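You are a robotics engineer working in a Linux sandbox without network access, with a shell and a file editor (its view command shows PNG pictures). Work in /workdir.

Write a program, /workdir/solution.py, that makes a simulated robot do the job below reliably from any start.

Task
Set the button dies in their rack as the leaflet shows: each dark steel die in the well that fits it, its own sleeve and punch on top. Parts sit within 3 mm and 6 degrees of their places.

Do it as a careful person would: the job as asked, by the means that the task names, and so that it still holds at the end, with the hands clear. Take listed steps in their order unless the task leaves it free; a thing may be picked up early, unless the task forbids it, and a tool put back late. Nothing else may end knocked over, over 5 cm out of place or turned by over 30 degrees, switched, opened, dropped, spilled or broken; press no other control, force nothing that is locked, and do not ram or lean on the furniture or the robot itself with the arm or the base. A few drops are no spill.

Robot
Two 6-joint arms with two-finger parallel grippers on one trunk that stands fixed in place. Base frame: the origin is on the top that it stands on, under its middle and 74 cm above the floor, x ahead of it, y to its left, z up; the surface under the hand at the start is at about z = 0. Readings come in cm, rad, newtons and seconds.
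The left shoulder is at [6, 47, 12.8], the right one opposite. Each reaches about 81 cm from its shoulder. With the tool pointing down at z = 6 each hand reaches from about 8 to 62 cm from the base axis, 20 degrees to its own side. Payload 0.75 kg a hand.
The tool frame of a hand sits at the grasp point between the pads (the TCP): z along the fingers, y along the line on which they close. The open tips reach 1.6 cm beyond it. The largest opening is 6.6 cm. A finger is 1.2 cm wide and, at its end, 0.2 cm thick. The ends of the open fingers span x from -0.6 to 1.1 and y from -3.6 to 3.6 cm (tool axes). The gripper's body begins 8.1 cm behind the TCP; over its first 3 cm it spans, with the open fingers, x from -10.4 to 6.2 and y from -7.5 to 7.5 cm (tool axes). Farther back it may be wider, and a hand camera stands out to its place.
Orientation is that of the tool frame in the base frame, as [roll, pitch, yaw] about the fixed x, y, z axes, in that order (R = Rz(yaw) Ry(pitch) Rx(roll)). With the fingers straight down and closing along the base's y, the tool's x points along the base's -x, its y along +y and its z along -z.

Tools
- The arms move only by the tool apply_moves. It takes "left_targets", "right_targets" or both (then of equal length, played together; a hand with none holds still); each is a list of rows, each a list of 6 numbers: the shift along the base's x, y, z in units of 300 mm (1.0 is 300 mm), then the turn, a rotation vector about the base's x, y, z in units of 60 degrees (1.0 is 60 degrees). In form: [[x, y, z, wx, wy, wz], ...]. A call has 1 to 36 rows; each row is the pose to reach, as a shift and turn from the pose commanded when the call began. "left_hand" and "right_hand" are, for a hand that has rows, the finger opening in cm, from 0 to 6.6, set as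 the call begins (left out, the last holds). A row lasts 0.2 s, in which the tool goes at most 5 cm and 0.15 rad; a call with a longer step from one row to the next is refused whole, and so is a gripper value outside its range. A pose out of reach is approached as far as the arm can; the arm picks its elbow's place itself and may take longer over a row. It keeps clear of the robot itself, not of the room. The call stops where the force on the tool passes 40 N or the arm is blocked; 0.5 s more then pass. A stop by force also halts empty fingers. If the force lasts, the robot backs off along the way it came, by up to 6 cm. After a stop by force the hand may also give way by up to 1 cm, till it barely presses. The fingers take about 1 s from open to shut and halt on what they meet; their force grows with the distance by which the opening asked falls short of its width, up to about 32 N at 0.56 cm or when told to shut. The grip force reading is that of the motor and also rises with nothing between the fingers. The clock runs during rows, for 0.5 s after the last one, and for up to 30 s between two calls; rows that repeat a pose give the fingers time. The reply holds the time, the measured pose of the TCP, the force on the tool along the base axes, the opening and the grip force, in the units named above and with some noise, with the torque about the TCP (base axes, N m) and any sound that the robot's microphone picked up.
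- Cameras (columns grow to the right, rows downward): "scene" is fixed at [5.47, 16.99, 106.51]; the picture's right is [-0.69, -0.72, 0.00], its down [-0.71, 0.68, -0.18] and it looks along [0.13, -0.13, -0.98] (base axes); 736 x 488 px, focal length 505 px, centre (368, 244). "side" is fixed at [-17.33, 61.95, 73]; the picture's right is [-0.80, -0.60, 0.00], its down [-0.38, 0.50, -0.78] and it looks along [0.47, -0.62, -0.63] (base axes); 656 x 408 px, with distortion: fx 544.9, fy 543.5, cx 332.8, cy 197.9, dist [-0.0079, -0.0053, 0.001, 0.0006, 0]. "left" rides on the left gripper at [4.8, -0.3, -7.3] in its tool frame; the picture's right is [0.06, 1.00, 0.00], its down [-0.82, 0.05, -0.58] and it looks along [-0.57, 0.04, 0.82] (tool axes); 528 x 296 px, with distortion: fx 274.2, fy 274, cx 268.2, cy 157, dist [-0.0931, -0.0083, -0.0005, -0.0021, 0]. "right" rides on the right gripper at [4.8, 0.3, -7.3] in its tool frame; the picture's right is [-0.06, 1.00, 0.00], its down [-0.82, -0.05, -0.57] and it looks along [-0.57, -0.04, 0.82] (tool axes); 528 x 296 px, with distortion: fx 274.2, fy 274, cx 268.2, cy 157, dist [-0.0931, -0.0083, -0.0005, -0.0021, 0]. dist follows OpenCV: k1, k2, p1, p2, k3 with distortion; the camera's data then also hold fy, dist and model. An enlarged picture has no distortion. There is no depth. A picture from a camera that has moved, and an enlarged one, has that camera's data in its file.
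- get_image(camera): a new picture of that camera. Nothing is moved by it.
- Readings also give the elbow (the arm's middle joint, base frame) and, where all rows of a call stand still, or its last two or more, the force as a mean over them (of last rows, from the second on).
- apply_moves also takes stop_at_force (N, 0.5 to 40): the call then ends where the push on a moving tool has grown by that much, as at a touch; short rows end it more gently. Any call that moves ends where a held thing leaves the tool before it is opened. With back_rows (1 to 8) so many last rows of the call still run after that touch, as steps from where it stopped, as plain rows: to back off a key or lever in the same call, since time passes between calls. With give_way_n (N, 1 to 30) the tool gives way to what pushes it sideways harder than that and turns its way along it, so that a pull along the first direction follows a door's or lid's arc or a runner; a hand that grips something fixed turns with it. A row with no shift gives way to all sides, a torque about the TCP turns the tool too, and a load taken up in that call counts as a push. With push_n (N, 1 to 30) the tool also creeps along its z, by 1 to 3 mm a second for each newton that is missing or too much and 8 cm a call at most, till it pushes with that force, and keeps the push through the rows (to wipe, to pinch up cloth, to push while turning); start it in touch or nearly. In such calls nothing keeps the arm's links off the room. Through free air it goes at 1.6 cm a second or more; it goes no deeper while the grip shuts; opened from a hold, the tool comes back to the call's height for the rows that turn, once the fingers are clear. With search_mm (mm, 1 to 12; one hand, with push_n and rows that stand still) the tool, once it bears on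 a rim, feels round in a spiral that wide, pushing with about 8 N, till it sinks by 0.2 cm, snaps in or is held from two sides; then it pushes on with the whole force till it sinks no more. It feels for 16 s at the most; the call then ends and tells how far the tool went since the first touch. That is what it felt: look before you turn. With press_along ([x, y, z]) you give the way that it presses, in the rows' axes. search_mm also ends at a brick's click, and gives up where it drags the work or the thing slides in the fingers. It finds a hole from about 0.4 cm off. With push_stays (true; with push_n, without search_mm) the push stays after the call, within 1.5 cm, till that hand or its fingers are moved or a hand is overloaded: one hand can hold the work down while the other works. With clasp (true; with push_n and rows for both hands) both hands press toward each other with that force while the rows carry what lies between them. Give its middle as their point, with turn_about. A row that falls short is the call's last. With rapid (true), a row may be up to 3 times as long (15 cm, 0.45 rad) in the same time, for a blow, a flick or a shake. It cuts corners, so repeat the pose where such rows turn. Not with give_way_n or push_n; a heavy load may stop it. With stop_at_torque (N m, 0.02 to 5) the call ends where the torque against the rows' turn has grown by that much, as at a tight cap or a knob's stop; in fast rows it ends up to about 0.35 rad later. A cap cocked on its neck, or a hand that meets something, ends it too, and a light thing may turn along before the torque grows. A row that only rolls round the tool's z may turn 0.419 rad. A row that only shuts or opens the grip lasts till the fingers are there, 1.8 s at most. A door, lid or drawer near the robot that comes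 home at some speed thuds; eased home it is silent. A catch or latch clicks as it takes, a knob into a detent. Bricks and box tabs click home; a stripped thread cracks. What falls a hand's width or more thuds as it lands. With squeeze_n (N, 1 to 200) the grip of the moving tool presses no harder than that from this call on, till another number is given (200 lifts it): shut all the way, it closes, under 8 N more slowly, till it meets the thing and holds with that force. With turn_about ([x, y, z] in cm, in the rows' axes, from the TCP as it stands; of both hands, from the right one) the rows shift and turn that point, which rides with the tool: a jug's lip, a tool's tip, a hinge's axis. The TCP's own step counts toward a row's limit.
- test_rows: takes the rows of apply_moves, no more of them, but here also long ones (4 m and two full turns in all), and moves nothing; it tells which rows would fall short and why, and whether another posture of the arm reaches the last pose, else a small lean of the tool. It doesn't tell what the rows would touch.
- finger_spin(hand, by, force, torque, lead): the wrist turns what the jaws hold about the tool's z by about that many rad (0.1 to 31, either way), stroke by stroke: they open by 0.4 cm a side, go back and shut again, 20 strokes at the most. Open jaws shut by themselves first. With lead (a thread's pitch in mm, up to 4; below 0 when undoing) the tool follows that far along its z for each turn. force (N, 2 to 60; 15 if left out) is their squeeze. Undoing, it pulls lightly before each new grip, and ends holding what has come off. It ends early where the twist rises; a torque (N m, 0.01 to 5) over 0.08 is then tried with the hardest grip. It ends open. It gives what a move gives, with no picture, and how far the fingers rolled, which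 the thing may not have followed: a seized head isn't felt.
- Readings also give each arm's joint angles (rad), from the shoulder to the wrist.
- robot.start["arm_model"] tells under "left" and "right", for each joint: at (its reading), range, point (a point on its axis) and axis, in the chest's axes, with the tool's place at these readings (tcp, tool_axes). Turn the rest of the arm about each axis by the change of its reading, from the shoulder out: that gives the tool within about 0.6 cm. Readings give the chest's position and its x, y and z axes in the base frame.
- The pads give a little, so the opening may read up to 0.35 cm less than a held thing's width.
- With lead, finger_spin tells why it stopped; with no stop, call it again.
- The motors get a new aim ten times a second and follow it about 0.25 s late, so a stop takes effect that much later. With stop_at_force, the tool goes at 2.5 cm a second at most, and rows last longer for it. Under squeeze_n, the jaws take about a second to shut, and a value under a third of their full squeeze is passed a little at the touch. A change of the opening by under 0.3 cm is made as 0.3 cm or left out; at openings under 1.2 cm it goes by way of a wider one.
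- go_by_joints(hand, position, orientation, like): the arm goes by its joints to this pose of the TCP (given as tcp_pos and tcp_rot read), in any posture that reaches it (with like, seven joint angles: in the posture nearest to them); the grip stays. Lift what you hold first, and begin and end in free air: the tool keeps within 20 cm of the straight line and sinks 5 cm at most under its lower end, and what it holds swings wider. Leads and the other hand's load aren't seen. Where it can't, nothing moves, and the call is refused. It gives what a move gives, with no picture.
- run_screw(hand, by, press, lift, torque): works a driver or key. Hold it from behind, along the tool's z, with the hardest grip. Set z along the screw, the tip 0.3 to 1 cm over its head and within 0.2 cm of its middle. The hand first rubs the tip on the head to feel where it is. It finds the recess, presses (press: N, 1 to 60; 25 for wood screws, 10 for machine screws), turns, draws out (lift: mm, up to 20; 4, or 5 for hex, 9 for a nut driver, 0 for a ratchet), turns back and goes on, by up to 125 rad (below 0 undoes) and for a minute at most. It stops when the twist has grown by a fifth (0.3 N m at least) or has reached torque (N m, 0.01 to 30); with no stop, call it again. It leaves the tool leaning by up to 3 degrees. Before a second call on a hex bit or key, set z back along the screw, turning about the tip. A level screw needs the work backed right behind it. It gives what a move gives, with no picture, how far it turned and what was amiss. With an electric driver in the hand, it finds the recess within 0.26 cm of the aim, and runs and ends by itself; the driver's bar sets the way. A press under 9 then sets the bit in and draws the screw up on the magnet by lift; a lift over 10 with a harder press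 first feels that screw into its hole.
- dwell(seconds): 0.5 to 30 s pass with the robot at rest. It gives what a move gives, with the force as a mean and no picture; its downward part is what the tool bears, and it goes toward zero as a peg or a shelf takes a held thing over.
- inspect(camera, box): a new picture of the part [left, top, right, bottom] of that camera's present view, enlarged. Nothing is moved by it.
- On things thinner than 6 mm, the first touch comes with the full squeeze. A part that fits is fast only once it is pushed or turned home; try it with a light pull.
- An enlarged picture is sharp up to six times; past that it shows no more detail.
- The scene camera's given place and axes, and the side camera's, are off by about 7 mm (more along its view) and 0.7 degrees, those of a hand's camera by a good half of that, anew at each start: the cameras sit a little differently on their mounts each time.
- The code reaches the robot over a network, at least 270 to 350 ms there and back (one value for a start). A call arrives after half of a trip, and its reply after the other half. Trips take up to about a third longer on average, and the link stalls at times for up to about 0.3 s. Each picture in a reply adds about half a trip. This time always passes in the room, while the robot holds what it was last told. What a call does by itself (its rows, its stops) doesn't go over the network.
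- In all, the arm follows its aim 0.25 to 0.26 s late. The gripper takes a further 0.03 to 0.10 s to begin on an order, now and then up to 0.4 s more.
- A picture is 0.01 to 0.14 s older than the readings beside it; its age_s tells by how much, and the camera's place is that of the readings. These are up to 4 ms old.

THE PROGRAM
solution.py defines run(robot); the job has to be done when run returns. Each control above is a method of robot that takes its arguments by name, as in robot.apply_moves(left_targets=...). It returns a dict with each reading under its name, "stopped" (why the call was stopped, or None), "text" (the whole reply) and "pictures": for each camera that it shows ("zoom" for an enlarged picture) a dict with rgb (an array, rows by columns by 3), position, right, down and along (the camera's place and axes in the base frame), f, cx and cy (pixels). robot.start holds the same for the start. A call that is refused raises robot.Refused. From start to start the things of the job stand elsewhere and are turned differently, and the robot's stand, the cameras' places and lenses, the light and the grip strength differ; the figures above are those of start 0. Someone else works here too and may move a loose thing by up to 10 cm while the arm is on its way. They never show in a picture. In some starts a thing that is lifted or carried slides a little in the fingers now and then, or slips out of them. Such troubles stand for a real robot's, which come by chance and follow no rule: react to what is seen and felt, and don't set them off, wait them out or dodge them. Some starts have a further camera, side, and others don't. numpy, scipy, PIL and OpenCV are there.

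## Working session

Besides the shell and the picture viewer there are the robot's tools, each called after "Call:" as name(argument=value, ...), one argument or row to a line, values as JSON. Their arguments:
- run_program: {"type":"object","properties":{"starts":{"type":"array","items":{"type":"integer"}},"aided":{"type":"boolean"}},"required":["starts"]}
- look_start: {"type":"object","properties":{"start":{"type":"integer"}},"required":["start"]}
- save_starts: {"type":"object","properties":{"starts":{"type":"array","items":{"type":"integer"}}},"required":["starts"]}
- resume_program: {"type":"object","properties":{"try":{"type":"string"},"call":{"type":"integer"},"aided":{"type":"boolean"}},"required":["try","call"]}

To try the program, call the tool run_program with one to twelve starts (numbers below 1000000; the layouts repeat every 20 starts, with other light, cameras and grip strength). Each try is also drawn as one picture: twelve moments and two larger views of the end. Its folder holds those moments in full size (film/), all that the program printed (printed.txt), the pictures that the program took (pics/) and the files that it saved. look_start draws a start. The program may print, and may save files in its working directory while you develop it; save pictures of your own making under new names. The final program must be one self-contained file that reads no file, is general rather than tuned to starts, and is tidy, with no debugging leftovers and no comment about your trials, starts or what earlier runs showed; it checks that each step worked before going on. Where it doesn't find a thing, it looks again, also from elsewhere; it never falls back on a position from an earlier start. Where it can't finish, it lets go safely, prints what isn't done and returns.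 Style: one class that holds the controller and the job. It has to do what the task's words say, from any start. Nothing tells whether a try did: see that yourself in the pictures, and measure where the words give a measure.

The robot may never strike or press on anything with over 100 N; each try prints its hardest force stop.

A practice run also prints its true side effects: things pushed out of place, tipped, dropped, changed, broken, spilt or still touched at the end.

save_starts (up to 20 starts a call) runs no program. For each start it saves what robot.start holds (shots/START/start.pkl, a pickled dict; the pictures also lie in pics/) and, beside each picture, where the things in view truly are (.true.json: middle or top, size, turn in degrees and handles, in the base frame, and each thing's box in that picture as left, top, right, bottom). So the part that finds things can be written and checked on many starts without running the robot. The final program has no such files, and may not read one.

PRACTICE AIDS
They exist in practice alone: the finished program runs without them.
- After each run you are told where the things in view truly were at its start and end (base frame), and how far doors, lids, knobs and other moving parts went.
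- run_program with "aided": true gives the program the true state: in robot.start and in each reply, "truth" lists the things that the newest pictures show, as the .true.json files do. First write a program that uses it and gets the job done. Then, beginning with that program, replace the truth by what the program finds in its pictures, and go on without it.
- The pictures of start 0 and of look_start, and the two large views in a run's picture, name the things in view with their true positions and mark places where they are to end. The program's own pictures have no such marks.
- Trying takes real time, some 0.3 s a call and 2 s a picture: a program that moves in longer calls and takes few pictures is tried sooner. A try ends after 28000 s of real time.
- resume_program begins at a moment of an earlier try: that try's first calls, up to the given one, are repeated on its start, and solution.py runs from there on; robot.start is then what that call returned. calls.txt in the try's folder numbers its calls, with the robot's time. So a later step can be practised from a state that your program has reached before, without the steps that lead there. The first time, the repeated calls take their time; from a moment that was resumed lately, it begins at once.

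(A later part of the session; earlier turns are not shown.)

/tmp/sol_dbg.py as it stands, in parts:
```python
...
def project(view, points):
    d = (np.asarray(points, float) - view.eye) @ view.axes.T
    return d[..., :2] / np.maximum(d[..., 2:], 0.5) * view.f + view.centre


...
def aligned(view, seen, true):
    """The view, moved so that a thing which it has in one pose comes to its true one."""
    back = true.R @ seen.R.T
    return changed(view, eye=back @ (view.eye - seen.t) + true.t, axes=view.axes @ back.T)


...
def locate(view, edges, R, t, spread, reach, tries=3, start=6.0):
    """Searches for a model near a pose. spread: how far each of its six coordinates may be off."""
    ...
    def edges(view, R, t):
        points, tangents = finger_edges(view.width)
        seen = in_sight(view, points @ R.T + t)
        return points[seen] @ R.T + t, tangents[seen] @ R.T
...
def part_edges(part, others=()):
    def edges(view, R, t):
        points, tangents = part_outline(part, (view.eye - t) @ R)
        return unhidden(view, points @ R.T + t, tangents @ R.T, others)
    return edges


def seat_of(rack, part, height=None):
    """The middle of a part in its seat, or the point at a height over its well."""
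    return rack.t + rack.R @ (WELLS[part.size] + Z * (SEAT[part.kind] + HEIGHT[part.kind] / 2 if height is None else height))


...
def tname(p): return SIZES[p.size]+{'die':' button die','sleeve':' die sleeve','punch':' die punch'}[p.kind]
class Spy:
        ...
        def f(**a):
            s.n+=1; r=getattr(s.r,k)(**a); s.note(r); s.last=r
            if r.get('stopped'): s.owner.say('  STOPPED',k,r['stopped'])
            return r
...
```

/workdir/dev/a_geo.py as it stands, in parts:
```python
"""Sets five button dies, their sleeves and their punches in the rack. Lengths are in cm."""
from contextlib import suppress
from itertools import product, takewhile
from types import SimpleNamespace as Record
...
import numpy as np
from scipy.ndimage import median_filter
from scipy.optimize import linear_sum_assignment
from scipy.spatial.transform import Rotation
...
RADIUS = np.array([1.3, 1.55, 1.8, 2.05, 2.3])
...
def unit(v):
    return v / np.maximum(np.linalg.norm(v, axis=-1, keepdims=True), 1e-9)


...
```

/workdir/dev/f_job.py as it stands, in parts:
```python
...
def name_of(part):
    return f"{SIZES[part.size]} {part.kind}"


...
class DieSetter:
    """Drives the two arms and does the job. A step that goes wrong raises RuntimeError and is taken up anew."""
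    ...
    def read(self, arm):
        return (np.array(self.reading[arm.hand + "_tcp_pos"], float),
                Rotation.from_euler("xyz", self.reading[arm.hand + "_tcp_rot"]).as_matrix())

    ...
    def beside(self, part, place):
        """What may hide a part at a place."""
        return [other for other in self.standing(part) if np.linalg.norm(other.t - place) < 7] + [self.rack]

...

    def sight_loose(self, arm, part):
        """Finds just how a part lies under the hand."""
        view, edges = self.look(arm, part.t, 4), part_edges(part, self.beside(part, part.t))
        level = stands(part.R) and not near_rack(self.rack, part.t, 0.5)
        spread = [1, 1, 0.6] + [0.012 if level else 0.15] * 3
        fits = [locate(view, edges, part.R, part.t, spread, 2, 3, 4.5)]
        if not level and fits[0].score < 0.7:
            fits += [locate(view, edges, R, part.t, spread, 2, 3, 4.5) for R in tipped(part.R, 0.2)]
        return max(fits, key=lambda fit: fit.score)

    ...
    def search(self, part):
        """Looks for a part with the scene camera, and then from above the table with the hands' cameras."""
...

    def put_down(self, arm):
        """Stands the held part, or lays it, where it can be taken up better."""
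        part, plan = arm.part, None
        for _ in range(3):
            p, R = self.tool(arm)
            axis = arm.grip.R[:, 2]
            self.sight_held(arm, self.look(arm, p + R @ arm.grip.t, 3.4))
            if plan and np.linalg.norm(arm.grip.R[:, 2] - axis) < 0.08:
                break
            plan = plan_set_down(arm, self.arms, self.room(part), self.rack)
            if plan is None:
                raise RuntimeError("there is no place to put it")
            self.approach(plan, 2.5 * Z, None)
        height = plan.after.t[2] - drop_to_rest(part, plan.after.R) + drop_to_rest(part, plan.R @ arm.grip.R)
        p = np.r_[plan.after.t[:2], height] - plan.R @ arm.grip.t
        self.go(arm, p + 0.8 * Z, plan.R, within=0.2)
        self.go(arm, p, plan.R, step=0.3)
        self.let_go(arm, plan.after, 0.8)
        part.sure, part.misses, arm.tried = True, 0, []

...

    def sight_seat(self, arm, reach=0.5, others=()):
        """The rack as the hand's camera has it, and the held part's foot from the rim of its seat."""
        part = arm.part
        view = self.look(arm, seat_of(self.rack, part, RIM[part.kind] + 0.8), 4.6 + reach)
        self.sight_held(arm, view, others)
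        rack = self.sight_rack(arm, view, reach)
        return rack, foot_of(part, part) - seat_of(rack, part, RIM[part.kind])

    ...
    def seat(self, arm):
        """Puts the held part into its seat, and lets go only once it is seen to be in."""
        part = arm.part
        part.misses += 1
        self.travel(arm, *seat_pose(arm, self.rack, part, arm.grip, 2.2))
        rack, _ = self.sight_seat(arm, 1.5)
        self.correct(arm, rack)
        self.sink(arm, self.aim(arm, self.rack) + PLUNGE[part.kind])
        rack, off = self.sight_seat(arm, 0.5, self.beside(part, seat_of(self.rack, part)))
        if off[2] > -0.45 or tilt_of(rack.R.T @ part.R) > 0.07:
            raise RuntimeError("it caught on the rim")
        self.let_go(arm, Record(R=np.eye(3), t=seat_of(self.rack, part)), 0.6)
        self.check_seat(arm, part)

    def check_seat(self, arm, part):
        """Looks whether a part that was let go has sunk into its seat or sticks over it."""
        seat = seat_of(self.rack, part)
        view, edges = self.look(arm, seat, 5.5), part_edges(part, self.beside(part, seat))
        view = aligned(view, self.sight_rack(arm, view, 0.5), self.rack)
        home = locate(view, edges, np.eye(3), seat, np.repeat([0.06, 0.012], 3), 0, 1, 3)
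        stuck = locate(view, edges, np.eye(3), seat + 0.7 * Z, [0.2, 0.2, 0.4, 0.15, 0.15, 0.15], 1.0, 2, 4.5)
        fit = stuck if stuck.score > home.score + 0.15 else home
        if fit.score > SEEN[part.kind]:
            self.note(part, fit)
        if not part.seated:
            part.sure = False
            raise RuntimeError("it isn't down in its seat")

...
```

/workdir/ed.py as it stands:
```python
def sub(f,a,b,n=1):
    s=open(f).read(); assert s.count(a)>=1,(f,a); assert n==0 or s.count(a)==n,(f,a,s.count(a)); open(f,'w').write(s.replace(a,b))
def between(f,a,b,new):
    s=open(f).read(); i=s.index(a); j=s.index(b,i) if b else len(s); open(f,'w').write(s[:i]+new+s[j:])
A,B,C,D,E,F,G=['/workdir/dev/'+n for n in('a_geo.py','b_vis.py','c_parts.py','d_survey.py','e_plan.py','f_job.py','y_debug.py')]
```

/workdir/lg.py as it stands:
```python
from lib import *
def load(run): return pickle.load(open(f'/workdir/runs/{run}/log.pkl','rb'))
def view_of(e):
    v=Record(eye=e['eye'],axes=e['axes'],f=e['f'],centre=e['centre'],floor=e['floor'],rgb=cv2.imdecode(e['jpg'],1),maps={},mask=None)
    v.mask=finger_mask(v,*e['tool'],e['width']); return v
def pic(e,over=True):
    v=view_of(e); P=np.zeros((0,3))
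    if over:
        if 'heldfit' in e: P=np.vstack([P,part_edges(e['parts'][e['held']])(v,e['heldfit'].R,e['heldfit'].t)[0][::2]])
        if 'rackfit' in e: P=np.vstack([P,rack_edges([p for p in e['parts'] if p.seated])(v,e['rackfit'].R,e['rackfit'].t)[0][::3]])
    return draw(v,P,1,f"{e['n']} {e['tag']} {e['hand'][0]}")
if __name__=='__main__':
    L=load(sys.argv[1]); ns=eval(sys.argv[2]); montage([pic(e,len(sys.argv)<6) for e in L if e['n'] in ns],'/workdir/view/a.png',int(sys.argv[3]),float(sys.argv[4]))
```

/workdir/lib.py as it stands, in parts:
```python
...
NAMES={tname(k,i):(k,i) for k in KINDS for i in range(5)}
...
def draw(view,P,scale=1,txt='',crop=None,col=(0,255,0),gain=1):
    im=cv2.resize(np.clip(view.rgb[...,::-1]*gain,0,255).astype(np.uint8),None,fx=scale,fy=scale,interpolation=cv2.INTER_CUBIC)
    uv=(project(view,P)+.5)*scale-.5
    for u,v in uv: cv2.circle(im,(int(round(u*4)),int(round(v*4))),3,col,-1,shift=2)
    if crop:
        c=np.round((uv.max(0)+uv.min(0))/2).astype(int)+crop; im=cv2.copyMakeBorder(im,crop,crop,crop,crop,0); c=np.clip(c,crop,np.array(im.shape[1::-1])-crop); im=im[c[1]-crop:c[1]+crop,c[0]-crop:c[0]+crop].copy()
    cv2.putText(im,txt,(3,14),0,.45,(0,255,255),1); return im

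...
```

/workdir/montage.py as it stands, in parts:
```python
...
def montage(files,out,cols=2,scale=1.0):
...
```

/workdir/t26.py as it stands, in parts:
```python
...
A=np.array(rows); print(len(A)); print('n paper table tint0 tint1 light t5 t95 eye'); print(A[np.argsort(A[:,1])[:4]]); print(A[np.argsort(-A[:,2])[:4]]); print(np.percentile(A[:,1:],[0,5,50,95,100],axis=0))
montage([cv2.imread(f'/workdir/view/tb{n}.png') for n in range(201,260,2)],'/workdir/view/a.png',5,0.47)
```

```bash
cd /workdir; grep -B7 -A9 -m1 "isn't down" runs/025_start162/trace.txt | cut -c1-170 | grep -v " run "; echo ...; grep -B5 -A3 -m1 "didn't close" runs/025_start162/trace.txt | cut -c1-170; for f in runs/02[35]_start*/trace.txt; do awk -v f=${f:5:12} '/STEP/{s=$4" "$5} /fingers 0.0/{g=$5" "$6; t=$2; n=0; h=""} /held s/{h=$0; sub(/.*held /,"",h); sub(/true.*/,"",h)} /slipped/{print f, s, "w,F", g, "after", $2-t, h, $NF}' $f; done
```

```text
 380  742.0   off [0.03 0.03 0.43] tilt 0.7 rack s0.68 held s0.78 [ 0.46 -0.    1.71] sl-0.7 true[30.6 14.3  8.6]/2
 381  744.4   sink 1.63 [-0.09 -0.01  0.14] [0.3, 0.1, 7.4]
 382  744.4   off [-0.09  0.08 -1.02] tilt 0.7 rack s0.66 held s0.91 [ 0.47 -0.    1.67] sl-0.7 true[30.5 14.3  7.1]/1
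 383  746.5   fingers 3.4 3.38 0.0 [31.58 12.91  8.91]
 385  748.2   note tiny punch s0.68 [31.48 13.34  7.81] 4   true[30.5 14.3  7.1]/0
 385  748.2   !! RuntimeError("it isn't down in its seat") true[30.5 14.3  7.1]/0
 386  754.0 STEP tiny punch 5 [31.48 13.34  7.81] 0 true[30.5 14.3  7.1]/0 real 1367
 387  757.0   travel l [31.92 13.16 14.48] err [ 0.14 -0.06  0.06] tilt 17
 388  757.0   recognise tiny punch s0.54 e2.0 [31.63 13.47  6.95] 23 true[30.5 14.3  7.1]/0
 388  757.0   note tiny punch s0.54 [31.63 13.47  6.95] 23   true[30.5 14.3  7.1]/0
 388  757.0 STEP tiny punch 6 [31.63 13.47  6.95] 23 true[30.5 14.3  7.1]/0 real 1377
 389  767.0   travel l [30.97 10.95 12.09] err [-0.16  0.07 -0.09] tilt 23
 395  773.6   fingers 0.0 2.08 33.1 [31.29 12.7   8.72]
 396  775.3 STEP tiny punch 7 [31.63 13.47  6.95] 23 true[30.3 13.2 10.7]/1 real 1399
 397  775.3    held s0.78 [0.09 0.   1.72] sl18.9 true[30.3 13.2 10.8]/1
...
 432  831.0   note tiny punch s0.75 [31.48 13.3   8.4 ] 4   true[30.5 14.4  7.1]/0
 432  831.0 STEP tiny punch 11 [31.48 13.3   8.4 ] 0 true[30.5 14.4  7.1]/0 real 1488
 433  840.0   travel l [31.66 12.99 14.15] err [-0.11  0.06  0.07] tilt 0
 439  846.7   fingers 0.0 0.0 25.6 [31.09 13.9   9.91]
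 440  848.6   fingers 3.8 3.81 0.0 [31.03 13.86  9.92]
 441  850.3   !! RuntimeError("the fingers didn't close on it") true[30.6 14.4  7.1]/0
 441  850.3 STEP tiny punch 12 [31.48 13.3   8.4 ] 0 true[30.6 14.4  7.1]/0 real 1512
 442  853.6   travel l [31.96 13.37 15.07] err [ 0.21 -0.1  -0.18] tilt 17
 443  853.6   recognise tiny punch s0.61 e1.7 [31.66 13.26  7.21] 3 true[30.6 14.4  7.1]/0
023_start163 medium die w,F 3.53 33.0 after 8.1  2.9]/0
023_start163 medium punch w,F 3.11 32.9 after 4.5  2.6]/0
023_start164 giant sleeve w,F 4.51 33.0 after 4.5  2.4]/0
023_start164 tiny punch w,F 2.07 33.3 after 5.5  2.6]/0
023_start166 small die w,F 3.02 26.1 after 24 s0.25 [0.35 0.01 1.02] sl34.5  2.9]/0
023_start167 giant punch w,F 4.11 29.2 after 8  2.6]/0
023_start167 tiny punch w,F 2.07 29.0 after 4.2  2.6]/0
023_start167 tiny punch w,F 2.07 29.6 after 8.3  4.8]/0
023_start168 giant die w,F 4.55 23.9 after 4.6  2.9]/0
023_start168 small die w,F 3.0 24.5 after 9.1 s0.94 [ 0.3  -0.    0.92] sl-0.1  2.9]/0
023_start168 small die w,F 3.0 24.0 after 4.4  2.9]/0
023_start168 small die w,F 3.02 23.4 after 5.3  2.9]/0
023_start168 giant sleeve w,F 4.42 24.3 after 4.5  2.4]/0
025_start167 large die w,F 4.0 29.0 after 4.8  2.9]/0
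025_start167 giant sleeve w,F 4.52 28.6 after 4.8  2.4]/0
025_start172 giant punch w,F 4.12 32.8 after 4.6  2.6]/0
025_start172 giant punch w,F 4.12 33.0 after 7.1  2.6]/0
025_start176 medium punch w,F 3.1 32.7 after 6.3  2.7]/87
025_start176 medium punch w,F 3.1 33.5 after 4.5  2.7]/79
025_start179 tiny sleeve w,F 2.48 32.4 after 6.2  2.5]/90
025_start179 tiny sleeve w,F 2.48 33.0 after 9.6 s0.72 [ 0.26 -0.01  0.96] sl-65.7  2.5]/90
025_start179 small punch w,F 2.59 32.5 after 7.6  2.6]/0
025_start179 giant punch w,F 4.1 33.1 after 6.9  2.6]/0
```

```bash
cd /workdir; cat > t31.py <<'E'
from rp import *
cv2.setNumThreads(1)
ims=[]; R=[]
for run in sorted(p.split('/')[-1] for p in glob.glob('runs/'+sys.argv[1])):
  s=DieSetter.__new__(DieSetter)
  for e in load(run):
    if e['tag']=='check_seat' and eval(sys.argv[2]):
        s.rack=e['rack']; s.parts=e['parts']; part=min((p for p in s.parts if p.t is not None and not p.seated),key=lambda p:np.linalg.norm(p.t-e['point']))
        seat=seat_of(s.rack,part); edges=part_edges(part,s.beside(part,seat)); view=aligned(view_of(e),e['rackfit'],s.rack)
        home = locate(view, edges, np.eye(3), seat, np.repeat([0.06, 0.012], 3), 0, 1, 3)
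        home2 = locate(view, edges, np.eye(3), seat, [.15,.15,.06,.012,.012,.012], 0.3, 2, 3)
        stuck = locate(view, edges, np.eye(3), seat + 0.7 * Z, [0.2, 0.2, 0.4, 0.15, 0.15, 0.15], 1.0, 2, 4.5)
        T=e['truth'][tname(part.kind,part.size)]
        R.append((home.score-stuck.score,run[-3:],e['n'],name_of(part),'h%.2f h2 %.2f st%.2f'%(home.score,home2.score,stuck.score),home2.t-seat,stuck.t-seat,T['centre'][2],T['tilt'],
           [draw(view,edges(view,f.R,f.t)[0][::2],1.5,run[-3:]+' %d'%e['n'],crop=130) for f in (home,stuck)]))
R.sort(key=lambda r:r[0]); print(len(R))
for r in R[:12]: print('%.2f'%r[0],*r[1:-1])
montage([i for r in R[:6] for i in r[-1]],'/workdir/view/a.png',6,1)
E
python3 t31.py "02[35]_start*" "True"
```

```text
282
-0.24 162 385 tiny punch h0.44 h2 0.48 st0.68 [-0.01 -0.14  0.02] [-0.1   0.02  0.76] 7.1 0
-0.17 162 429 tiny punch h0.48 h2 0.47 st0.65 [ 0.01 -0.1   0.04] [-0.09  0.12  0.71] 7.1 0
-0.16 160 370 small punch h0.77 h2 0.76 st0.93 [-0.03  0.03  0.04] [-0.04 -0.09  0.29] 7.1 0
-0.16 165 318 small punch h0.71 h2 0.69 st0.86 [-0.02  0.11  0.05] [-0.03  0.02  0.39] 7.1 0
-0.15 167 365 tiny punch h0.52 h2 0.57 st0.68 [-0.03 -0.13  0.03] [-0.04 -0.01  0.5 ] 7.1 0
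-0.15 162 489 medium punch h0.71 h2 0.70 st0.86 [-0.06  0.11  0.07] [-0.06 -0.02  0.33] 7.1 0
-0.14 160 313 tiny punch h0.68 h2 0.72 st0.81 [-0.03 -0.13  0.03] [-0.04 -0.04  0.39] 7.1 0
-0.14 169 398 small punch h0.71 h2 0.69 st0.85 [0.03 0.11 0.05] [ 0.04 -0.04  0.35] 7.1 0
-0.13 161 304 tiny punch h0.72 h2 0.71 st0.86 [ 0.06 -0.11  0.03] [ 0.03 -0.01  0.39] 7.1 0
-0.13 165 343 tiny punch h0.73 h2 0.72 st0.86 [-0.    0.09  0.04] [ 0.01 -0.08  0.37] 7.1 0
-0.13 168 468 small punch h0.58 h2 0.58 st0.71 [-0.03  0.05  0.03] [-0.05  0.08  0.28] 7.1 0
-0.12 164 388 tiny punch h0.68 h2 0.68 st0.80 [ 0.02 -0.05  0.03] [0.01 0.04 0.41] 7.1 0
```

View /workdir/view/a.png

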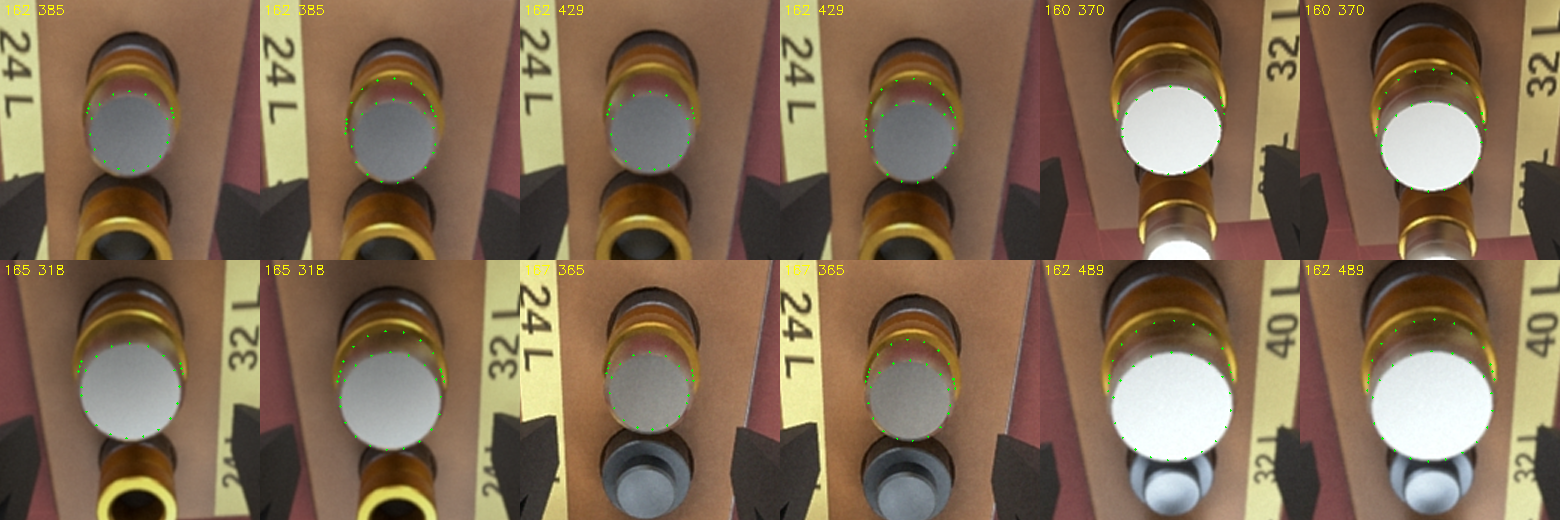

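```bash
cd /workdir; python3 - <<'E'
import re,glob
n=0
for f in sorted(glob.glob('runs/0[12]*_start*/trace.txt')):
    L=open(f).read().split('\n')
    for i,l in enumerate(L):
        if 'fingers' in l and i and ' off ' in L[i-1]:
            for k in L[i+1:i+3]:
                m=re.search(r'(note \w+ (\w+)|isn.t down).*true\[(.*?)\]/(\d+)',k)
                if m:
                    n+=1; z=float(m[3].split()[2])
                    if min(abs(z-a) for a in (3.9,5.8,7.1))>.11 or int(m[4])>2 or 'down' in k: print(f[5:17],k[:130])
                    break
print(n)
E
```

```text
017_start102  171  340.7   note small sleeve s0.81 [31.12  9.85  5.91] 0 [-0.03  0.03  0.11] SEATED true[30.5  9.8  5.8]/180
017_start107  229  467.9   note small sleeve s0.71 [25.3   4.18  5.91] 0 [-0.01  0.07  0.11] SEATED true[25.6  4.7  5.8]/180
017_start112  226  427.2   note tiny sleeve s0.70 [24.56  9.27  5.85] 1 [-0.03  0.04  0.05] SEATED true[25.5  9.4  5.8]/180
018_start123  339  739.2   note medium sleeve s0.85 [26.22 -0.5   5.83] 0 [ 0.04 -0.03  0.03] SEATED true[25.7 -0.4  5.8]/180
022_start252  327  642.8   note tiny sleeve s0.83 [25.05 10.17  5.84] 0 [0.05 0.08 0.04] SEATED true[25.6  9.5  5.8]/180
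025_start167  339  655.1   note small sleeve s0.73 [23.39  5.02  5.87] 0 [ 0.02 -0.04  0.07] SEATED true[25.6  4.7  5.8]/180
025_start172  233  440.6   note tiny sleeve s0.78 [25.97  8.6   5.84] 0 [-0.01  0.    0.04] SEATED true[25.6  9.4  5.8]/180
764
```

```bash
cd /workdir; sed -n 1,14p dev/c_parts.py; python3 - <<'E'
from lg import *
ims=[]
def crop(e,pt,txt,size=2.6):
    v=view_of(e); c=project(v,pt); k=size*v.f/np.linalg.norm(v.eye-pt); M=np.array([[130/k,0,130-c[0]*130/k],[0,130/k,130-c[1]*130/k]])
    im=cv2.warpAffine(v.rgb[...,::-1],M,(260,260),flags=cv2.INTER_CUBIC); cv2.putText(im,txt,(3,14),0,.45,(0,255,255),1); return im
for run,name in (('025_start167','small die sleeve'),('025_start172','tiny die sleeve'),('025_start162','small die sleeve')):
    k,i=NAMES[name]; got=[]
    for e in load(run):
        part=[p for p in e['parts'] if (p.kind,p.size)==(k,i)][0]
        if part.t is not None and np.linalg.norm(part.t-e['point'])<2.5 and e['tag'] in('sight_loose','put_down','check_seat','sight_seat') and not part.seated:
            got.append(crop(e,part.t,'%s %s tilt %d'%(run[-3:],e['tag'][:9],e['truth'][name]['tilt'])))
    ims+= got[:4]+got[-2:]
montage(ims,'/workdir/view/a.png',6,1)
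print(load('025_start167')[-1]['truth']['small die sleeve'])
E
```

```text
# The shapes, with radii given as insets from the size's RADIUS and heights over the foot.
RIMS = {"die": [(0.105, 0), (0.01, 0.1), (0.01, 2.33), (0.065, 2.4), (0.505, 2.4), (0.505, 3.19), (0.605, 3.3)],
        "sleeve": [(0.065, 0), (0.012, 0.07), (0.025, 1.2), (0.012, 2.33), (0.065, 2.4),
                   (0.355, 0), (0.475, 0.125), (0.475, 2.275), (0.355, 2.4)],
        "punch": [(0.61, 0), (0.505, 0.1), (0.205, 1.35), (0.35, 2.8)]}
WALLS = {"die": [(0.01, 0.1, 2.33), (0.505, 2.4, 3.19)], "sleeve": [(0.012, 0.07, 2.33)],
         "punch": [(0.505, 0.1, 1.35), (0.205, 1.35, 2.6)]}
SOLIDS = {"die": [(0.03, 9, 0.11, 2.32), (0.12, 9, 0.01, 2.39), (0.525, 9, 2.39, 3.18), (0.62, 9, 3.1, 3.29)],
          "sleeve": [(0.04, 0.46, 0.125, 2.275), (0.08, 0.34, 0.01, 2.39)],
          "punch": [(0.62, 9, 0.01, 0.2), (0.525, 9, 0.11, 1.4), (0.225, 9, 1.36, 2.55), (0.37, 9, 2.5, 2.79)]}


{'name': 'small die sleeve', 'centre': [25.5, 4.7, 5.8], 'size': [3.1, 3.1, 2.4], 'yaw': -102.0, 'tilt': 180, 'foot_top_z': [4.6, 7.0]}
```

View /workdir/view/a.png

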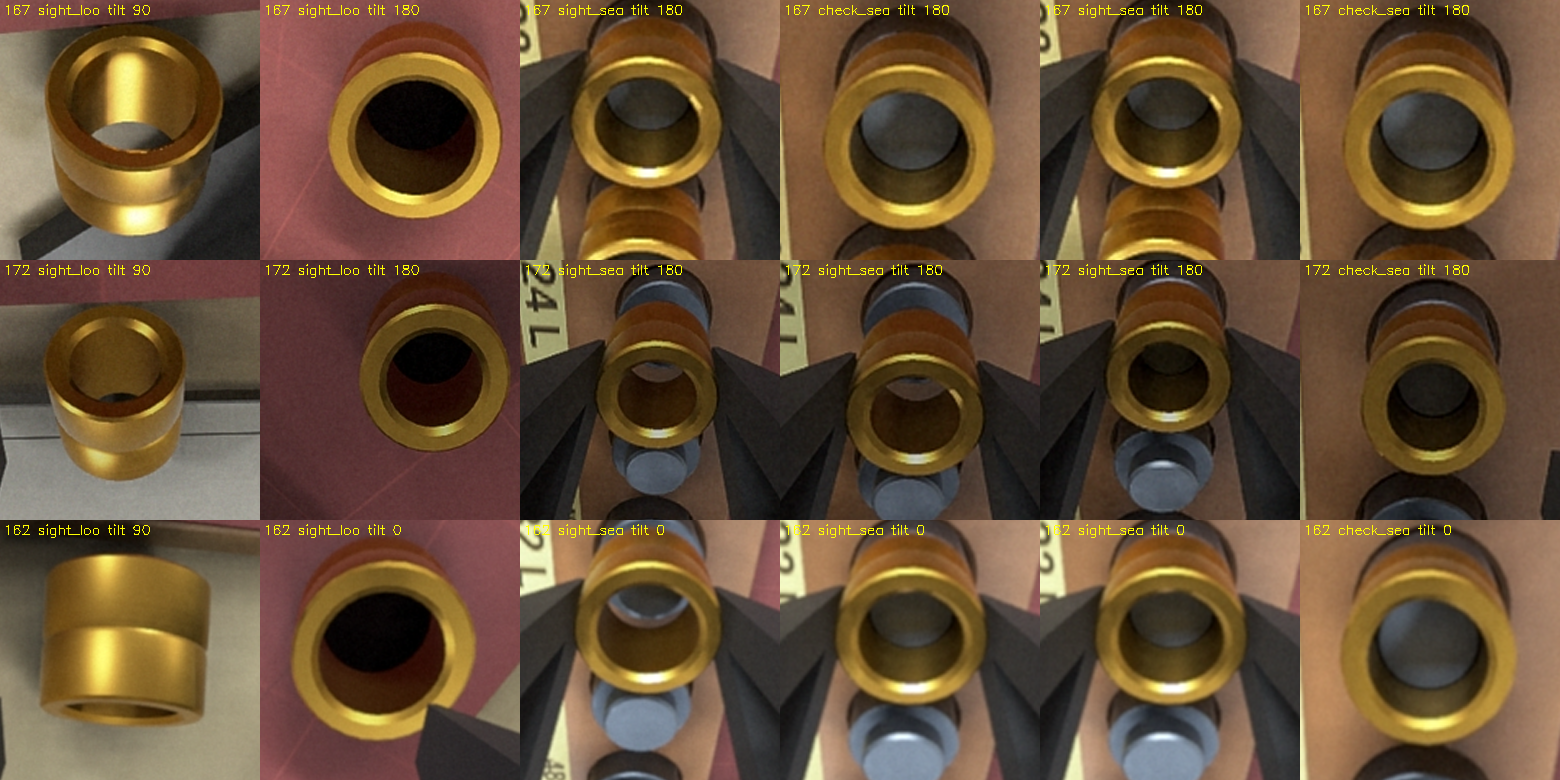

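```bash
cd /workdir; python3 - <<'E'
from lg import *
ims=[]
def crop(e,part,txt,size=2.3,N=200):
    v=view_of(e); pt=part.t; f=locate(v,part_edges(part),part.R,part.t,[1,1,.6,.15,.15,.15],2,3,4.5); pt=f.t
    c=project(v,pt); k=size*v.f/np.linalg.norm(v.eye-pt); d=unit(project(v,pt+f.R[:,2])-c); A=np.array([[-d[1],d[0]],[-d[0],-d[1]]])*N/k
    im=cv2.warpAffine(v.rgb[...,::-1],np.c_[A,N-A@c],(2*N,2*N),flags=cv2.INTER_CUBIC); cv2.putText(im,txt,(3,14),0,.45,(0,255,255),1)
    return abs(unit(v.eye-pt)@f.R[:,2]),im
for run in sorted(p.split('/')[-1] for p in glob.glob('runs/02[235]_start*')+glob.glob('runs/018_start*')):
    for e in load(run):
        if e['tag'] in('sight_loose','take'):
            for part in e['parts']:
                if part.kind=='sleeve' and part.t is not None and np.linalg.norm(part.t-e['point'])<.5 and abs(part.R[2,2])<.3:
                    ims.append(crop(e,part,'%s %d %s'%(run[-3:],e['n'],name_of(part)),RADIUS[part.size]+.6))
ims.sort(key=lambda x:x[0]); print(len(ims),[round(i[0],2) for i in ims[:8]])
montage([i[1] for i in ims[:8]],'/workdir/view/a.png',4,1)
E
```

```text
38 [np.float64(0.06), np.float64(0.09), np.float64(0.09), np.float64(0.19), np.float64(0.28), np.float64(0.28), np.float64(0.41), np.float64(0.46)]
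```

View /workdir/view/a.png

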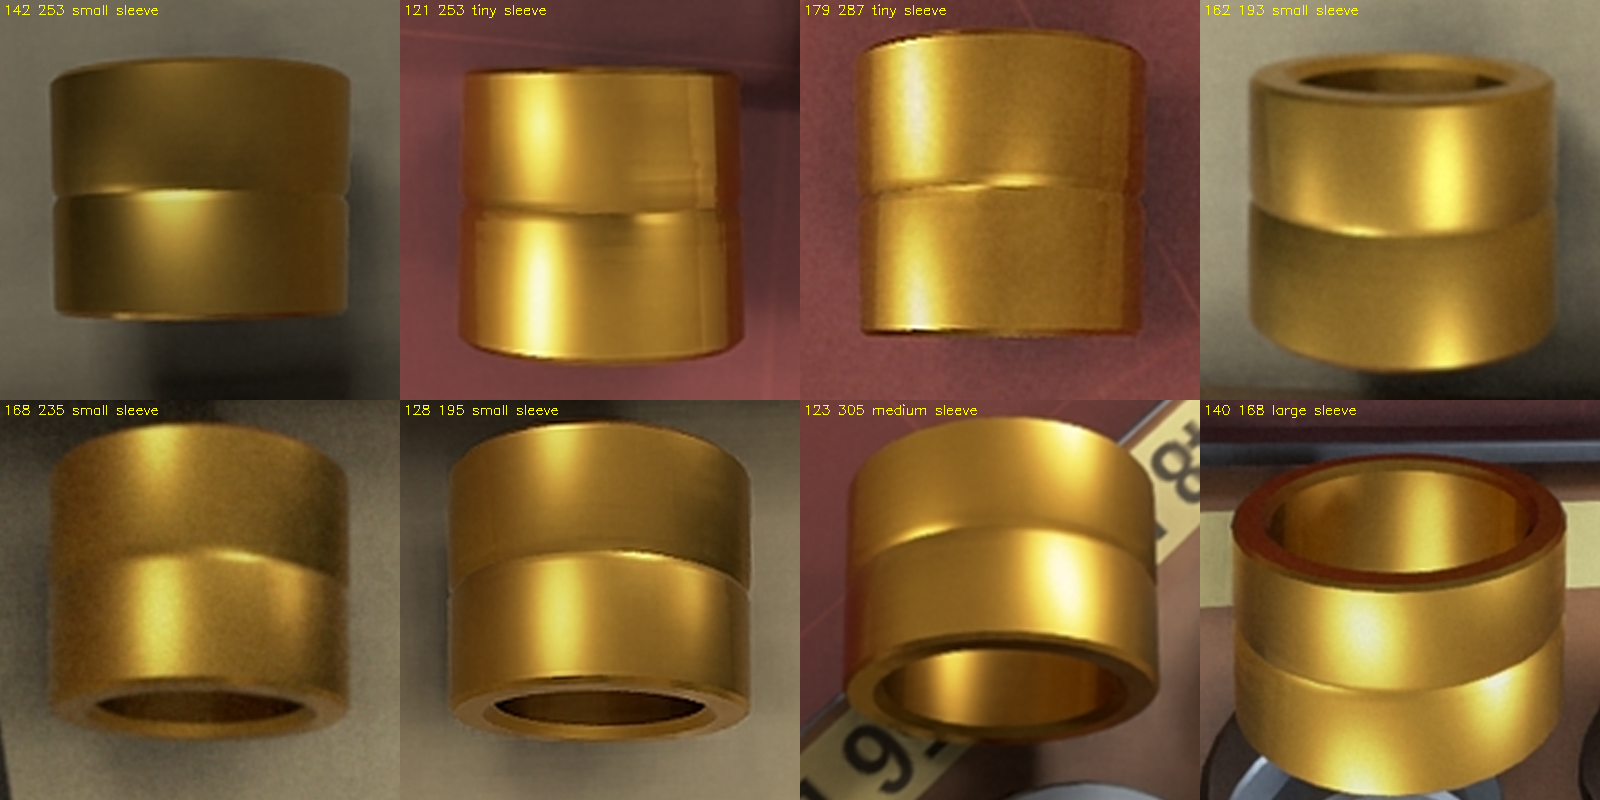

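```bash
cd /workdir; python3 - <<'E'
from ed import *
sub(F,"stuck.score > home.score + 0.15","stuck.score > home.score + 0.3")
E
cat dev/b_vis.py; sed -n 15,96p dev/c_parts.py
```

```text
def make_view(picture):
    u, _, vt = np.linalg.svd(np.array([picture["right"], picture["down"], picture["along"]], float))
    return Record(eye=np.array(picture["position"], float), axes=u @ vt, f=picture["f"], rgb=picture["rgb"], mask=None, maps={},
                  centre=np.array([picture["cx"], picture["cy"]]) - 0.5, floor=float(0.25 * np.median(picture["rgb"]) + 3))


def stitched(pictures):
    """One view from enlarged pictures of equal scale."""
    h, w = pictures[0]["rgb"].shape[:2]
    centres = np.array([[p["cx"], p["cy"]] for p in pictures])
    corners = np.round(centres.max(0) - centres).astype(int)
    rgb = np.zeros((corners[:, 1].max() + h, corners[:, 0].max() + w, 3), np.uint8)
    for picture, (u, v) in zip(pictures, corners):
        rgb[v:v + h, u:u + w] = picture["rgb"]
    return changed(make_view(pictures[len(pictures) // 2]), rgb=rgb, centre=centres.max(0) - 0.5)


def changed(view, **changes):
    return Record(**{**vars(view), "maps": {}, **changes})


def tones(view):
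    if "tones" not in view.maps:
        view.maps["tones"] = cv2.GaussianBlur(np.log(view.rgb.astype(np.float32) + view.floor), (0, 0), 0.7)
    return view.maps["tones"]


def faint(view):
    """The contrast of an edge that just stands out from the picture's grain."""
    if "faint" not in view.maps:
        img = tones(view)[::3]
        view.maps["faint"] = float(np.clip(3 * np.median(np.linalg.norm(img[:, 2:] - img[:, :-2], axis=2)), 0.05, 0.1))
    return view.maps["faint"]


def project(view, points):
    d = (np.asarray(points, float) - view.eye) @ view.axes.T
    return d[..., :2] / np.maximum(d[..., 2:], 0.5) * view.f + view.centre


def on_plane(view, pixels, z):
    d = (np.asarray(pixels, float) - view.centre) / view.f
    ray = d @ view.axes[:2] + view.axes[2]
    return view.eye + ray * (z - view.eye[2]) / ray[..., 2:]


def cut(view, point, size):
    """The part of a view that lies within size of a point."""
    r = size * view.f / max((point - view.eye) @ view.axes[2], 1)
    limit = np.array(view.rgb.shape[1::-1])
    (u0, v0), (u1, v1) = np.clip(project(view, point) + [[-r], [r]], [[0], [8]], [limit - 8, limit]).astype(int)
    window = np.s_[v0:v1, u0:u1]
    return changed(view, rgb=view.rgb[window], centre=view.centre - [u0, v0], mask=None if view.mask is None else view.mask[window])


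def shrunk(view, point, density):
    """The view with no more than so many pixels to the cm at a point."""
    by = min(1.0, density * np.linalg.norm(point - view.eye) / view.f)
    rgb = cv2.resize(view.rgb, None, fx=by, fy=by, interpolation=cv2.INTER_AREA)
    mask = None if view.mask is None else cv2.resize(view.mask.astype(np.uint8), rgb.shape[1::-1]) > 0
    return changed(view, f=view.f * by, rgb=rgb, centre=(view.centre + 0.5) * by - 0.5, mask=mask)


def aligned(view, seen, true):
    """The view, moved so that a thing which it has in one pose comes to its true one."""
    back = true.R @ seen.R.T
    return changed(view, eye=back @ (view.eye - seen.t) + true.t, axes=view.axes @ back.T)


def unshaded(view):
    """The view with only its colours left, free of shadows and highlights."""
    rgb = view.rgb.astype(np.float32) + view.floor
    return changed(view, rgb=100 * rgb / rgb.mean(2, keepdims=True), floor=0)


def in_sight(view, points):
    """Which points lie inside the picture and not behind the fingers."""
    uv = project(view, points)
    h, w = view.rgb.shape[:2]
    ok = ((uv > 2) & (uv < [w - 3, h - 3])).all(-1) & ((points - view.eye) @ view.axes[2] > 2)
    if view.mask is not None:
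        ok[ok] = ~view.mask[uv[ok, 1].astype(int), uv[ok, 0].astype(int)]
    return ok


def normals(view, points, tangents):
    uv = project(view, points)
    t = unit(project(view, points + 0.01 * tangents) - uv)
    return uv, np.stack([-t[:, 1], t[:, 0]], 1)


def probe(view, uv, n, reach):
    """Places and strengths of the picture's edges on short lines across the expected ones."""
    k = np.arange(-reach - 1.5, reach + 1.51, 0.5)
    grid = (uv[:, None] + k[None, :, None] * n[:, None]).astype(np.float32)
    along = np.stack([n[:, 1], -n[:, 0]], 1)[:, None].astype(np.float32)
    profile = sum(cv2.remap(tones(view), grid + j * along, None, cv2.INTER_LINEAR, borderMode=cv2.BORDER_REPLICATE)
                  for j in (-1.5, 0, 1.5)) / 3
    g = np.linalg.norm(profile[:, 3:] - profile[:, :-3], axis=2)
    a, b, c = g[:, :-2], g[:, 1:-1], g[:, 2:]
    place = k[1:-4] + 0.75 + 0.25 * np.clip((a - c) / np.minimum(a - 2 * b + c, -1e-6), -1, 1)
    return place, np.where((b >= a) & (b > c), b * b / (b * b + faint(view) ** 2), 0)


def edge_maps(view, blur):
    """How near each pixel is to an edge, for eight directions."""
    if blur not in view.maps:
        gx, gy = cv2.Sobel(tones(view), -1, 1, 0) / 4, cv2.Sobel(tones(view), -1, 0, 1) / 4
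        xx, xy, yy = (gx * gx).sum(2), (gx * gy).sum(2), (gy * gy).sum(2)
        maps = []
        for a in np.arange(8) * np.pi / 8:
            c, s = float(np.cos(a)), float(np.sin(a))
            across = xx * c * c + 2 * xy * c * s + yy * s * s
            beside = np.zeros((3, 3), np.uint8)
            beside[[1 + round(s), 1 - round(s)], [1 + round(c), 1 - round(c)]] = 1
            g = np.maximum(5 * across - 4 * (xx + yy), 0) * (across >= cv2.dilate(across, beside))
            g *= view.mask is None or ~view.mask
            maps.append(cv2.GaussianBlur(cv2.dilate(g / (g + (0.6 * faint(view)) ** 2), np.ones((3, 3))), (0, 0), blur))
        view.maps[blur] = np.array(maps) - 0.7 * cv2.GaussianBlur(np.mean(maps, 0), (0, 0), 2 + blur)
    return view.maps[blur]


def best_shifts(views, points, tangents, reach, blur, count):
    """The shifts across the line of sight, of up to reach, that lay the model best on the edges in versions of one view."""
    view, maps = views[0], sum(edge_maps(view, blur) for view in views)
    scale = view.f / np.median((points - view.eye) @ view.axes[2])
    r = int(min(reach * scale, 150)) + 1
    uv, n = normals(view, points, tangents)
    h, w = maps.shape[1:]
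    total = np.zeros((2 * r + 1, 2 * r + 1), np.float32)
    bins = np.round(np.arctan2(n[:, 1], n[:, 0]) / (np.pi / 8)).astype(int) % 8
    for j, (u, v) in zip(bins.tolist(), np.round(uv).astype(int).tolist()):
        v0, v1, u0, u1 = max(v - r, 0), min(v + r + 1, h), max(u - r, 0), min(u + r + 1, w)
        if v1 > v0 and u1 > u0:
            total[v0 - v + r:v1 - v + r, u0 - u + r:u1 - u + r] += maps[j, v0:v1, u0:u1]
    peaks = np.argwhere(total == cv2.dilate(total, np.ones((9, 9))))
    peaks = peaks[np.argsort(-total[peaks[:, 0], peaks[:, 1]])[:count]]
    return (peaks[:, ::-1] - r) @ view.axes[:2] / scale, total[peaks[:, 0], peaks[:, 1]] / len(points)


def refine(views, edges, R, t, prior, widths):
    """Moves a model's pose onto the edges in the views; prior is (R, t, information matrix)."""
    fit = Record(R=R, t=t, score=0.0, count=0, info=prior[2])
    for width in widths:
        rows = []
        for view in views:
            points, tangents = edges(view, fit.R, fit.t)
            if len(points) >= 8:
                uv, n = normals(view, points, tangents)
                d = (points - view.eye) @ view.axes.T
                m = (n @ view.axes[:2] - (n * d[:, :2]).sum(1, keepdims=True) / d[:, 2:] * view.axes[2]) * view.f / d[:, 2:]
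                rows.append((np.hstack([m, np.cross(points - fit.t, m)]), *probe(view, uv, n, int(3 * width) + 2)))
        if not rows:
            fit.score = 0.0
            break
        J, place, strength = (np.vstack(r) for r in zip(*rows))
        off = np.r_[fit.t - prior[1], turn_of(fit.R @ prior[0].T)]
        step = np.zeros(6)
        for _ in range(4):
            match = strength * np.exp(-0.5 * ((place - (J @ step)[:, None]) / width) ** 2)
            total = match.sum(1)
            weight = total / (total + 0.15) / (6 * width ** 2)
            fit.info = J.T @ (J * weight[:, None]) + prior[2]
            step = np.linalg.solve(fit.info, J.T @ (weight * (match * place).sum(1) / (total + 1e-9)) - prior[2] @ off)
        fit.t, fit.R = fit.t + step[:3], turn(step[3:]) @ fit.R
        fit.score, fit.count = match.max(1).mean(), len(J)
    return fit


def locate(view, edges, R, t, spread, reach, tries=3, start=6.0):
    """Searches for a model near a pose. spread: how far each of its six coordinates may be off."""
    prior = (R, t, np.diag(1 / np.square(spread)) if np.ndim(spread) == 1 else spread)
    points, tangents = edges(view, R, t)
    if len(points) < 8:
        return Record(R=R, t=t, score=0.0, count=0, info=prior[2])
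    widths = [w for w in (8, 6, 4.5, 3, 2, 1.5, 1, 1) if w <= start]
    shifts = best_shifts([view], points, tangents, reach, min(start / 2, 3.0), tries)[0] if reach else [np.zeros(3)]
    return max((refine([view], edges, R, t + s, prior, widths) for s in shifts), key=lambda fit: fit.score)


def support(view, edges, fit):
    """The share and the length of a fitted outline that the picture bears out, counting each picture edge once."""
    points, tangents = edges(view, fit.R, fit.t)
    if len(points) < 8:
        return 0.0, 0.0
    uv, n = normals(view, points, tangents)
    place, strength = probe(view, uv, n, 4)
    scale = view.f / ((fit.t - view.eye) @ view.axes[2])
    apart = uv[:, None] - uv
    across = (apart * n[:, None]).sum(2) ** 2
    weight = 0.35 / np.exp(-across / 4 - ((apart ** 2).sum(2) - across) / (0.2 * scale) ** 2).sum(1)
    return weight @ (strength * np.exp(-0.5 * place ** 2)).max(1) / weight.sum(), weight.sum()


def line(a, b, step):
    a, b = np.array(a, float), np.array(b, float)
    n = max(2, int(np.linalg.norm(b - a) / step))
    return a + (np.arange(n)[:, None] + 0.5) / n * (b - a), np.tile(unit(b - a), (n, 1))


def circle(centre, radius, n=40):
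    a = np.arange(n) * 2 * np.pi / n
    return centre + radius * np.stack([np.cos(a), np.sin(a), 0 * a], 1), np.stack([-np.sin(a), np.cos(a), 0 * a], 1)


def rectangle(x0, x1, y, z):
    corners = [[x0, -y, z], [x0, y, z], [x1, y, z], [x1, -y, z]]
    return [line(corners[k - 1], corners[k], 0.45) for k in range(4)]


def joined(pieces):
    return np.vstack([p[0] for p in pieces]), np.vstack([p[1] for p in pieces])


def finger_edges(width):
    """The outline of the finger ends, in tool axes, as the hand's camera sees it."""
    pieces = []
    for s in (-1, 1):
        y = width / 2
        pieces += [line([0.88, s * y, TIP], [-0.13, s * y, TIP], 0.08),
                   line([-0.13, s * y, TIP], [-1.15, s * (y + 0.273), -1.4], 0.12),
                   line([0.88, s * (y + 0.15), TIP], [1.28, s * (y + 1.03), -0.4], 0.1)]
    return joined(pieces)


def fit_fingers(views):
    """How far the fingers lie from where a hand camera's views, given in tool axes, should have them."""
    def edges(view, R, t):
        points, tangents = finger_edges(view.width)
        seen = in_sight(view, points @ R.T + t)
        return points[seen] @ R.T + t, tangents[seen] @ R.T
    prior = (np.eye(3), np.zeros(3), np.diag(np.repeat([0.4, 0.003], 3) ** -2))
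    guesses = [locate(view, edges, np.eye(3), view.axes[2] * d, prior[2], 1.2) for view in views for d in np.arange(-1.5, 1.6, 0.3)]
    return max((refine(views, edges, fit.R, fit.t, prior, (4.5, 3, 2, 1.5, 1)) for fit in guesses), key=lambda fit: fit.score)


def finger_mask(view, p, R, width):
    mask = np.zeros(view.rgb.shape[:2], np.uint8)
    blade = [[0.88, 0.15, TIP], [0.88, 0, TIP], [-0.13, 0, TIP], [-2.2, 0.55, -4.5], [-3, 3, -4.5], [1.7, 2, -2.6]]
    root = [[-3.2, 0.6, -7], [-2.2, 0.55, -4.5], [1.2, 0.4, -3], [1.2, 4.2, -3], [-3, 5, -7]]
    for s in (-1, 1):
        for corners in (blade, root):
            uv = project(view, ((np.array(corners) + Y * width / 2) * [1, s, 1]) @ R.T + p)
            cv2.fillConvexPoly(mask, cv2.convexHull(np.round(uv).astype(np.int32)), 1)
    return cv2.dilate(mask, np.ones((7, 7))) > 0


RACK_EDGES = joined([circle(w - Z * z, r + extra, 36) for w, r in zip(WELLS, RADIUS)
                     for extra, z in ((0.2, 0), (0.05, 0.19), (0.05, 1.23))]
                    + rectangle(-3.83, -2.4, 14.02, 0.02) + rectangle(-4, 4, 14.2, -0.16) + rectangle(-4.28, 4.28, 14.4, -1.5))


def under_rack_top(points, eye):
    """Which points, in the rack's axes, its wooden block hides from the eye."""
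    hidden = np.zeros(len(points), bool)
    for z, extra, edge in ((-0.19, 0.0, 0.1), (0.0, 0.13, -0.25)):
        q = points + (eye - points) * ((z - points[:, 2]) / (eye[2] - points[:, 2]))[:, None]
        in_well = (np.linalg.norm(q[:, None, :2] - WELLS[:, :2], axis=2) < RADIUS + extra).any(1)
        hidden |= (points[:, 2] < z - 0.02) & (np.abs(q[:, :2]) < [4 + edge, 14.2 + edge]).all(1) & ~in_well
    return hidden
def part_hides(part, points, eye, grow=0.0):
    """Which points, in the part's axes about its middle, it hides from the eye."""
    if part.kind == "rack":
        return under_rack_top(points, eye)
    hidden = np.zeros(len(points), bool)
    ray, r = eye - points, RADIUS[part.size]
    rise = np.where(np.abs(ray[:, 2]) < 1e-6, 1e-6, ray[:, 2])
    closest = -(points[:, :2] * ray[:, :2]).sum(1) / np.maximum((ray[:, :2] ** 2).sum(1), 1e-9)
    for outer, inner, low, high in SOLIDS[part.kind]:
        a, b = np.sort(np.clip((np.array([[low - grow], [high + grow]]) - HEIGHT[part.kind] / 2 - points[:, 2]) / rise, 0, 1), 0)
        first, last, least = (np.linalg.norm(points[:, :2] + ray[:, :2] * s[:, None], axis=1) for s in (a, b, np.clip(closest, a, b)))
        hidden |= (b > a) & (least < r - outer + grow) & (np.maximum(first, last) > r - inner - grow)
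    return hidden


def part_outline(part, eye):
    """The rims and the sides of a part, in its axes about its middle, as seen from the eye."""
    r, half = RADIUS[part.size], HEIGHT[part.kind] / 2
    pieces = [circle(Z * (z - half), r - inset, int(16 * (r + 1 - inset))) for inset, z in RIMS[part.kind]]
    for inset, low, high in WALLS[part.kind]:
        for s in (-1, 1):
            a = np.arctan2(eye[1], eye[0]) + s * np.arccos(min((r - inset) / max(np.hypot(*eye[:2]), 1e-6), 1))
            side = (r - inset) * np.array([np.cos(a), np.sin(a), 0])
            pieces.append(line(side + Z * (low - half), side + Z * (high - half), 0.2))
    points, tangents = joined(pieces)
    seen = ~part_hides(part, points, eye)
    return points[seen], tangents[seen]


def unhidden(view, points, tangents, others):
    """Leaves out the edges that lie off the picture or behind other parts."""
    seen = in_sight(view, points)
    for other in others:
        seen &= ~part_hides(other, (points - other.t) @ other.R, (view.eye - other.t) @ other.R, 0.1)
    return points[seen], tangents[seen]


def part_edges(part, others=()):
    def edges(view, R, t):
        points, tangents = part_outline(part, (view.eye - t) @ R)
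        return unhidden(view, points @ R.T + t, tangents @ R.T, others)
    return edges


def seat_of(rack, part, height=None):
    """The middle of a part in its seat, or the point at a height over its well."""
    return rack.t + rack.R @ (WELLS[part.size] + Z * (SEAT[part.kind] + HEIGHT[part.kind] / 2 if height is None else height))


def rack_edges(seated=(), others=()):
    """The edges of the rack and of the parts that sit in it."""
    outlines = {}

    def outline(eye):
        middles = [seat_of(Record(R=np.eye(3), t=np.zeros(3)), part) for part in seated]
        pieces = [part_outline(part, eye - middle) for part, middle in zip(seated, middles)]
        points, tangents = joined([RACK_EDGES] + [(p + middle, t) for (p, t), middle in zip(pieces, middles)])
        seen = ~under_rack_top(points, eye)
        for part, middle in zip(seated, middles):
            seen &= ~part_hides(part, points - middle, eye - middle)
        return points[seen], tangents[seen]

    def edges(view, R, t):
        eye = (view.eye - t) @ R
        key = tuple(np.round(eye * 20 / eye[2]))
        if key not in outlines:
            outlines[key] = outline(eye)
        points, tangents = outlines[key]
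        return unhidden(view, points @ R.T + t, tangents @ R.T, others)
    return edges


def without_rack(view, rack, seated):
    """The view with the edges of the rack and of the parts in it masked, so that they don't pass for another part's."""
    points, tangents = rack_edges(seated)(view, rack.R, rack.t)
    mask = np.zeros(view.rgb.shape[:2], np.uint8)
    for point, tangent in zip(points, tangents):
        ends = np.round(project(view, [point - 0.22 * tangent, point + 0.22 * tangent])).astype(int).tolist()
        cv2.line(mask, *ends, 1, max(2, round(0.12 * view.f / np.linalg.norm(point - view.eye))))
    return changed(view, mask=(mask > 0) | (view.mask is not None and view.mask))
```

```bash
cd /workdir; grep -n "\.count\|\.info\|count=" dev/[a-g]_*.py | cut -c1-120; python3 -m black --version; python3 -m pyflakes --version; awk 'length>120' dev/[a-g]_*.py | wc -l;  awk 'length>130' dev/[a-g]_*.py | wc -l; python3 - <<'E'
import re,glob,pickle
src=''.join(open(f).read() for f in sorted(glob.glob('/workdir/dev/[a-g]_*.py')))
names=set(re.findall(r'def (\w+)',src))|set(n for l in re.findall(r'^([A-Z_, ]+) =',src,re.M) for n in l.replace(' ','').split(','))|{'suppress','product','takewhile','median_filter','linear_sum_assignment'}
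print([n for n in names if len(re.findall(r'\b'+n+r'\b',src))<2])
print(sum('side' in pickle.load(open(f,'rb'))['pictures'] for f in glob.glob('/workdir/shots/2[0-5]?/start.pkl')),[int(f.split('/')[3]) for f in sorted(glob.glob('/workdir/shots/20?/start.pkl')) if 'side' in pickle.load(open(f,'rb'))['pictures']])
E
```

```text
dev/b_vis.py:145:    fit = Record(R=R, t=t, score=0.0, count=0, info=prior[2])
dev/b_vis.py:165:            fit.info = J.T @ (J * weight[:, None]) + prior[2]
dev/b_vis.py:166:            step = np.linalg.solve(fit.info, J.T @ (weight * (match * place).sum(1) / (total + 1e-9)) -
dev/b_vis.py:168:        fit.score, fit.count = match.max(1).mean(), len(J)
dev/b_vis.py:177:        return Record(R=R, t=t, score=0.0, count=0, info=prior[2])
53
19
['__init__']
60 [200, 201, 202, 203, 204, 205, 206, 207, 208, 209]
python3.13: No module named black
python3.13: No module named pyflakes
```

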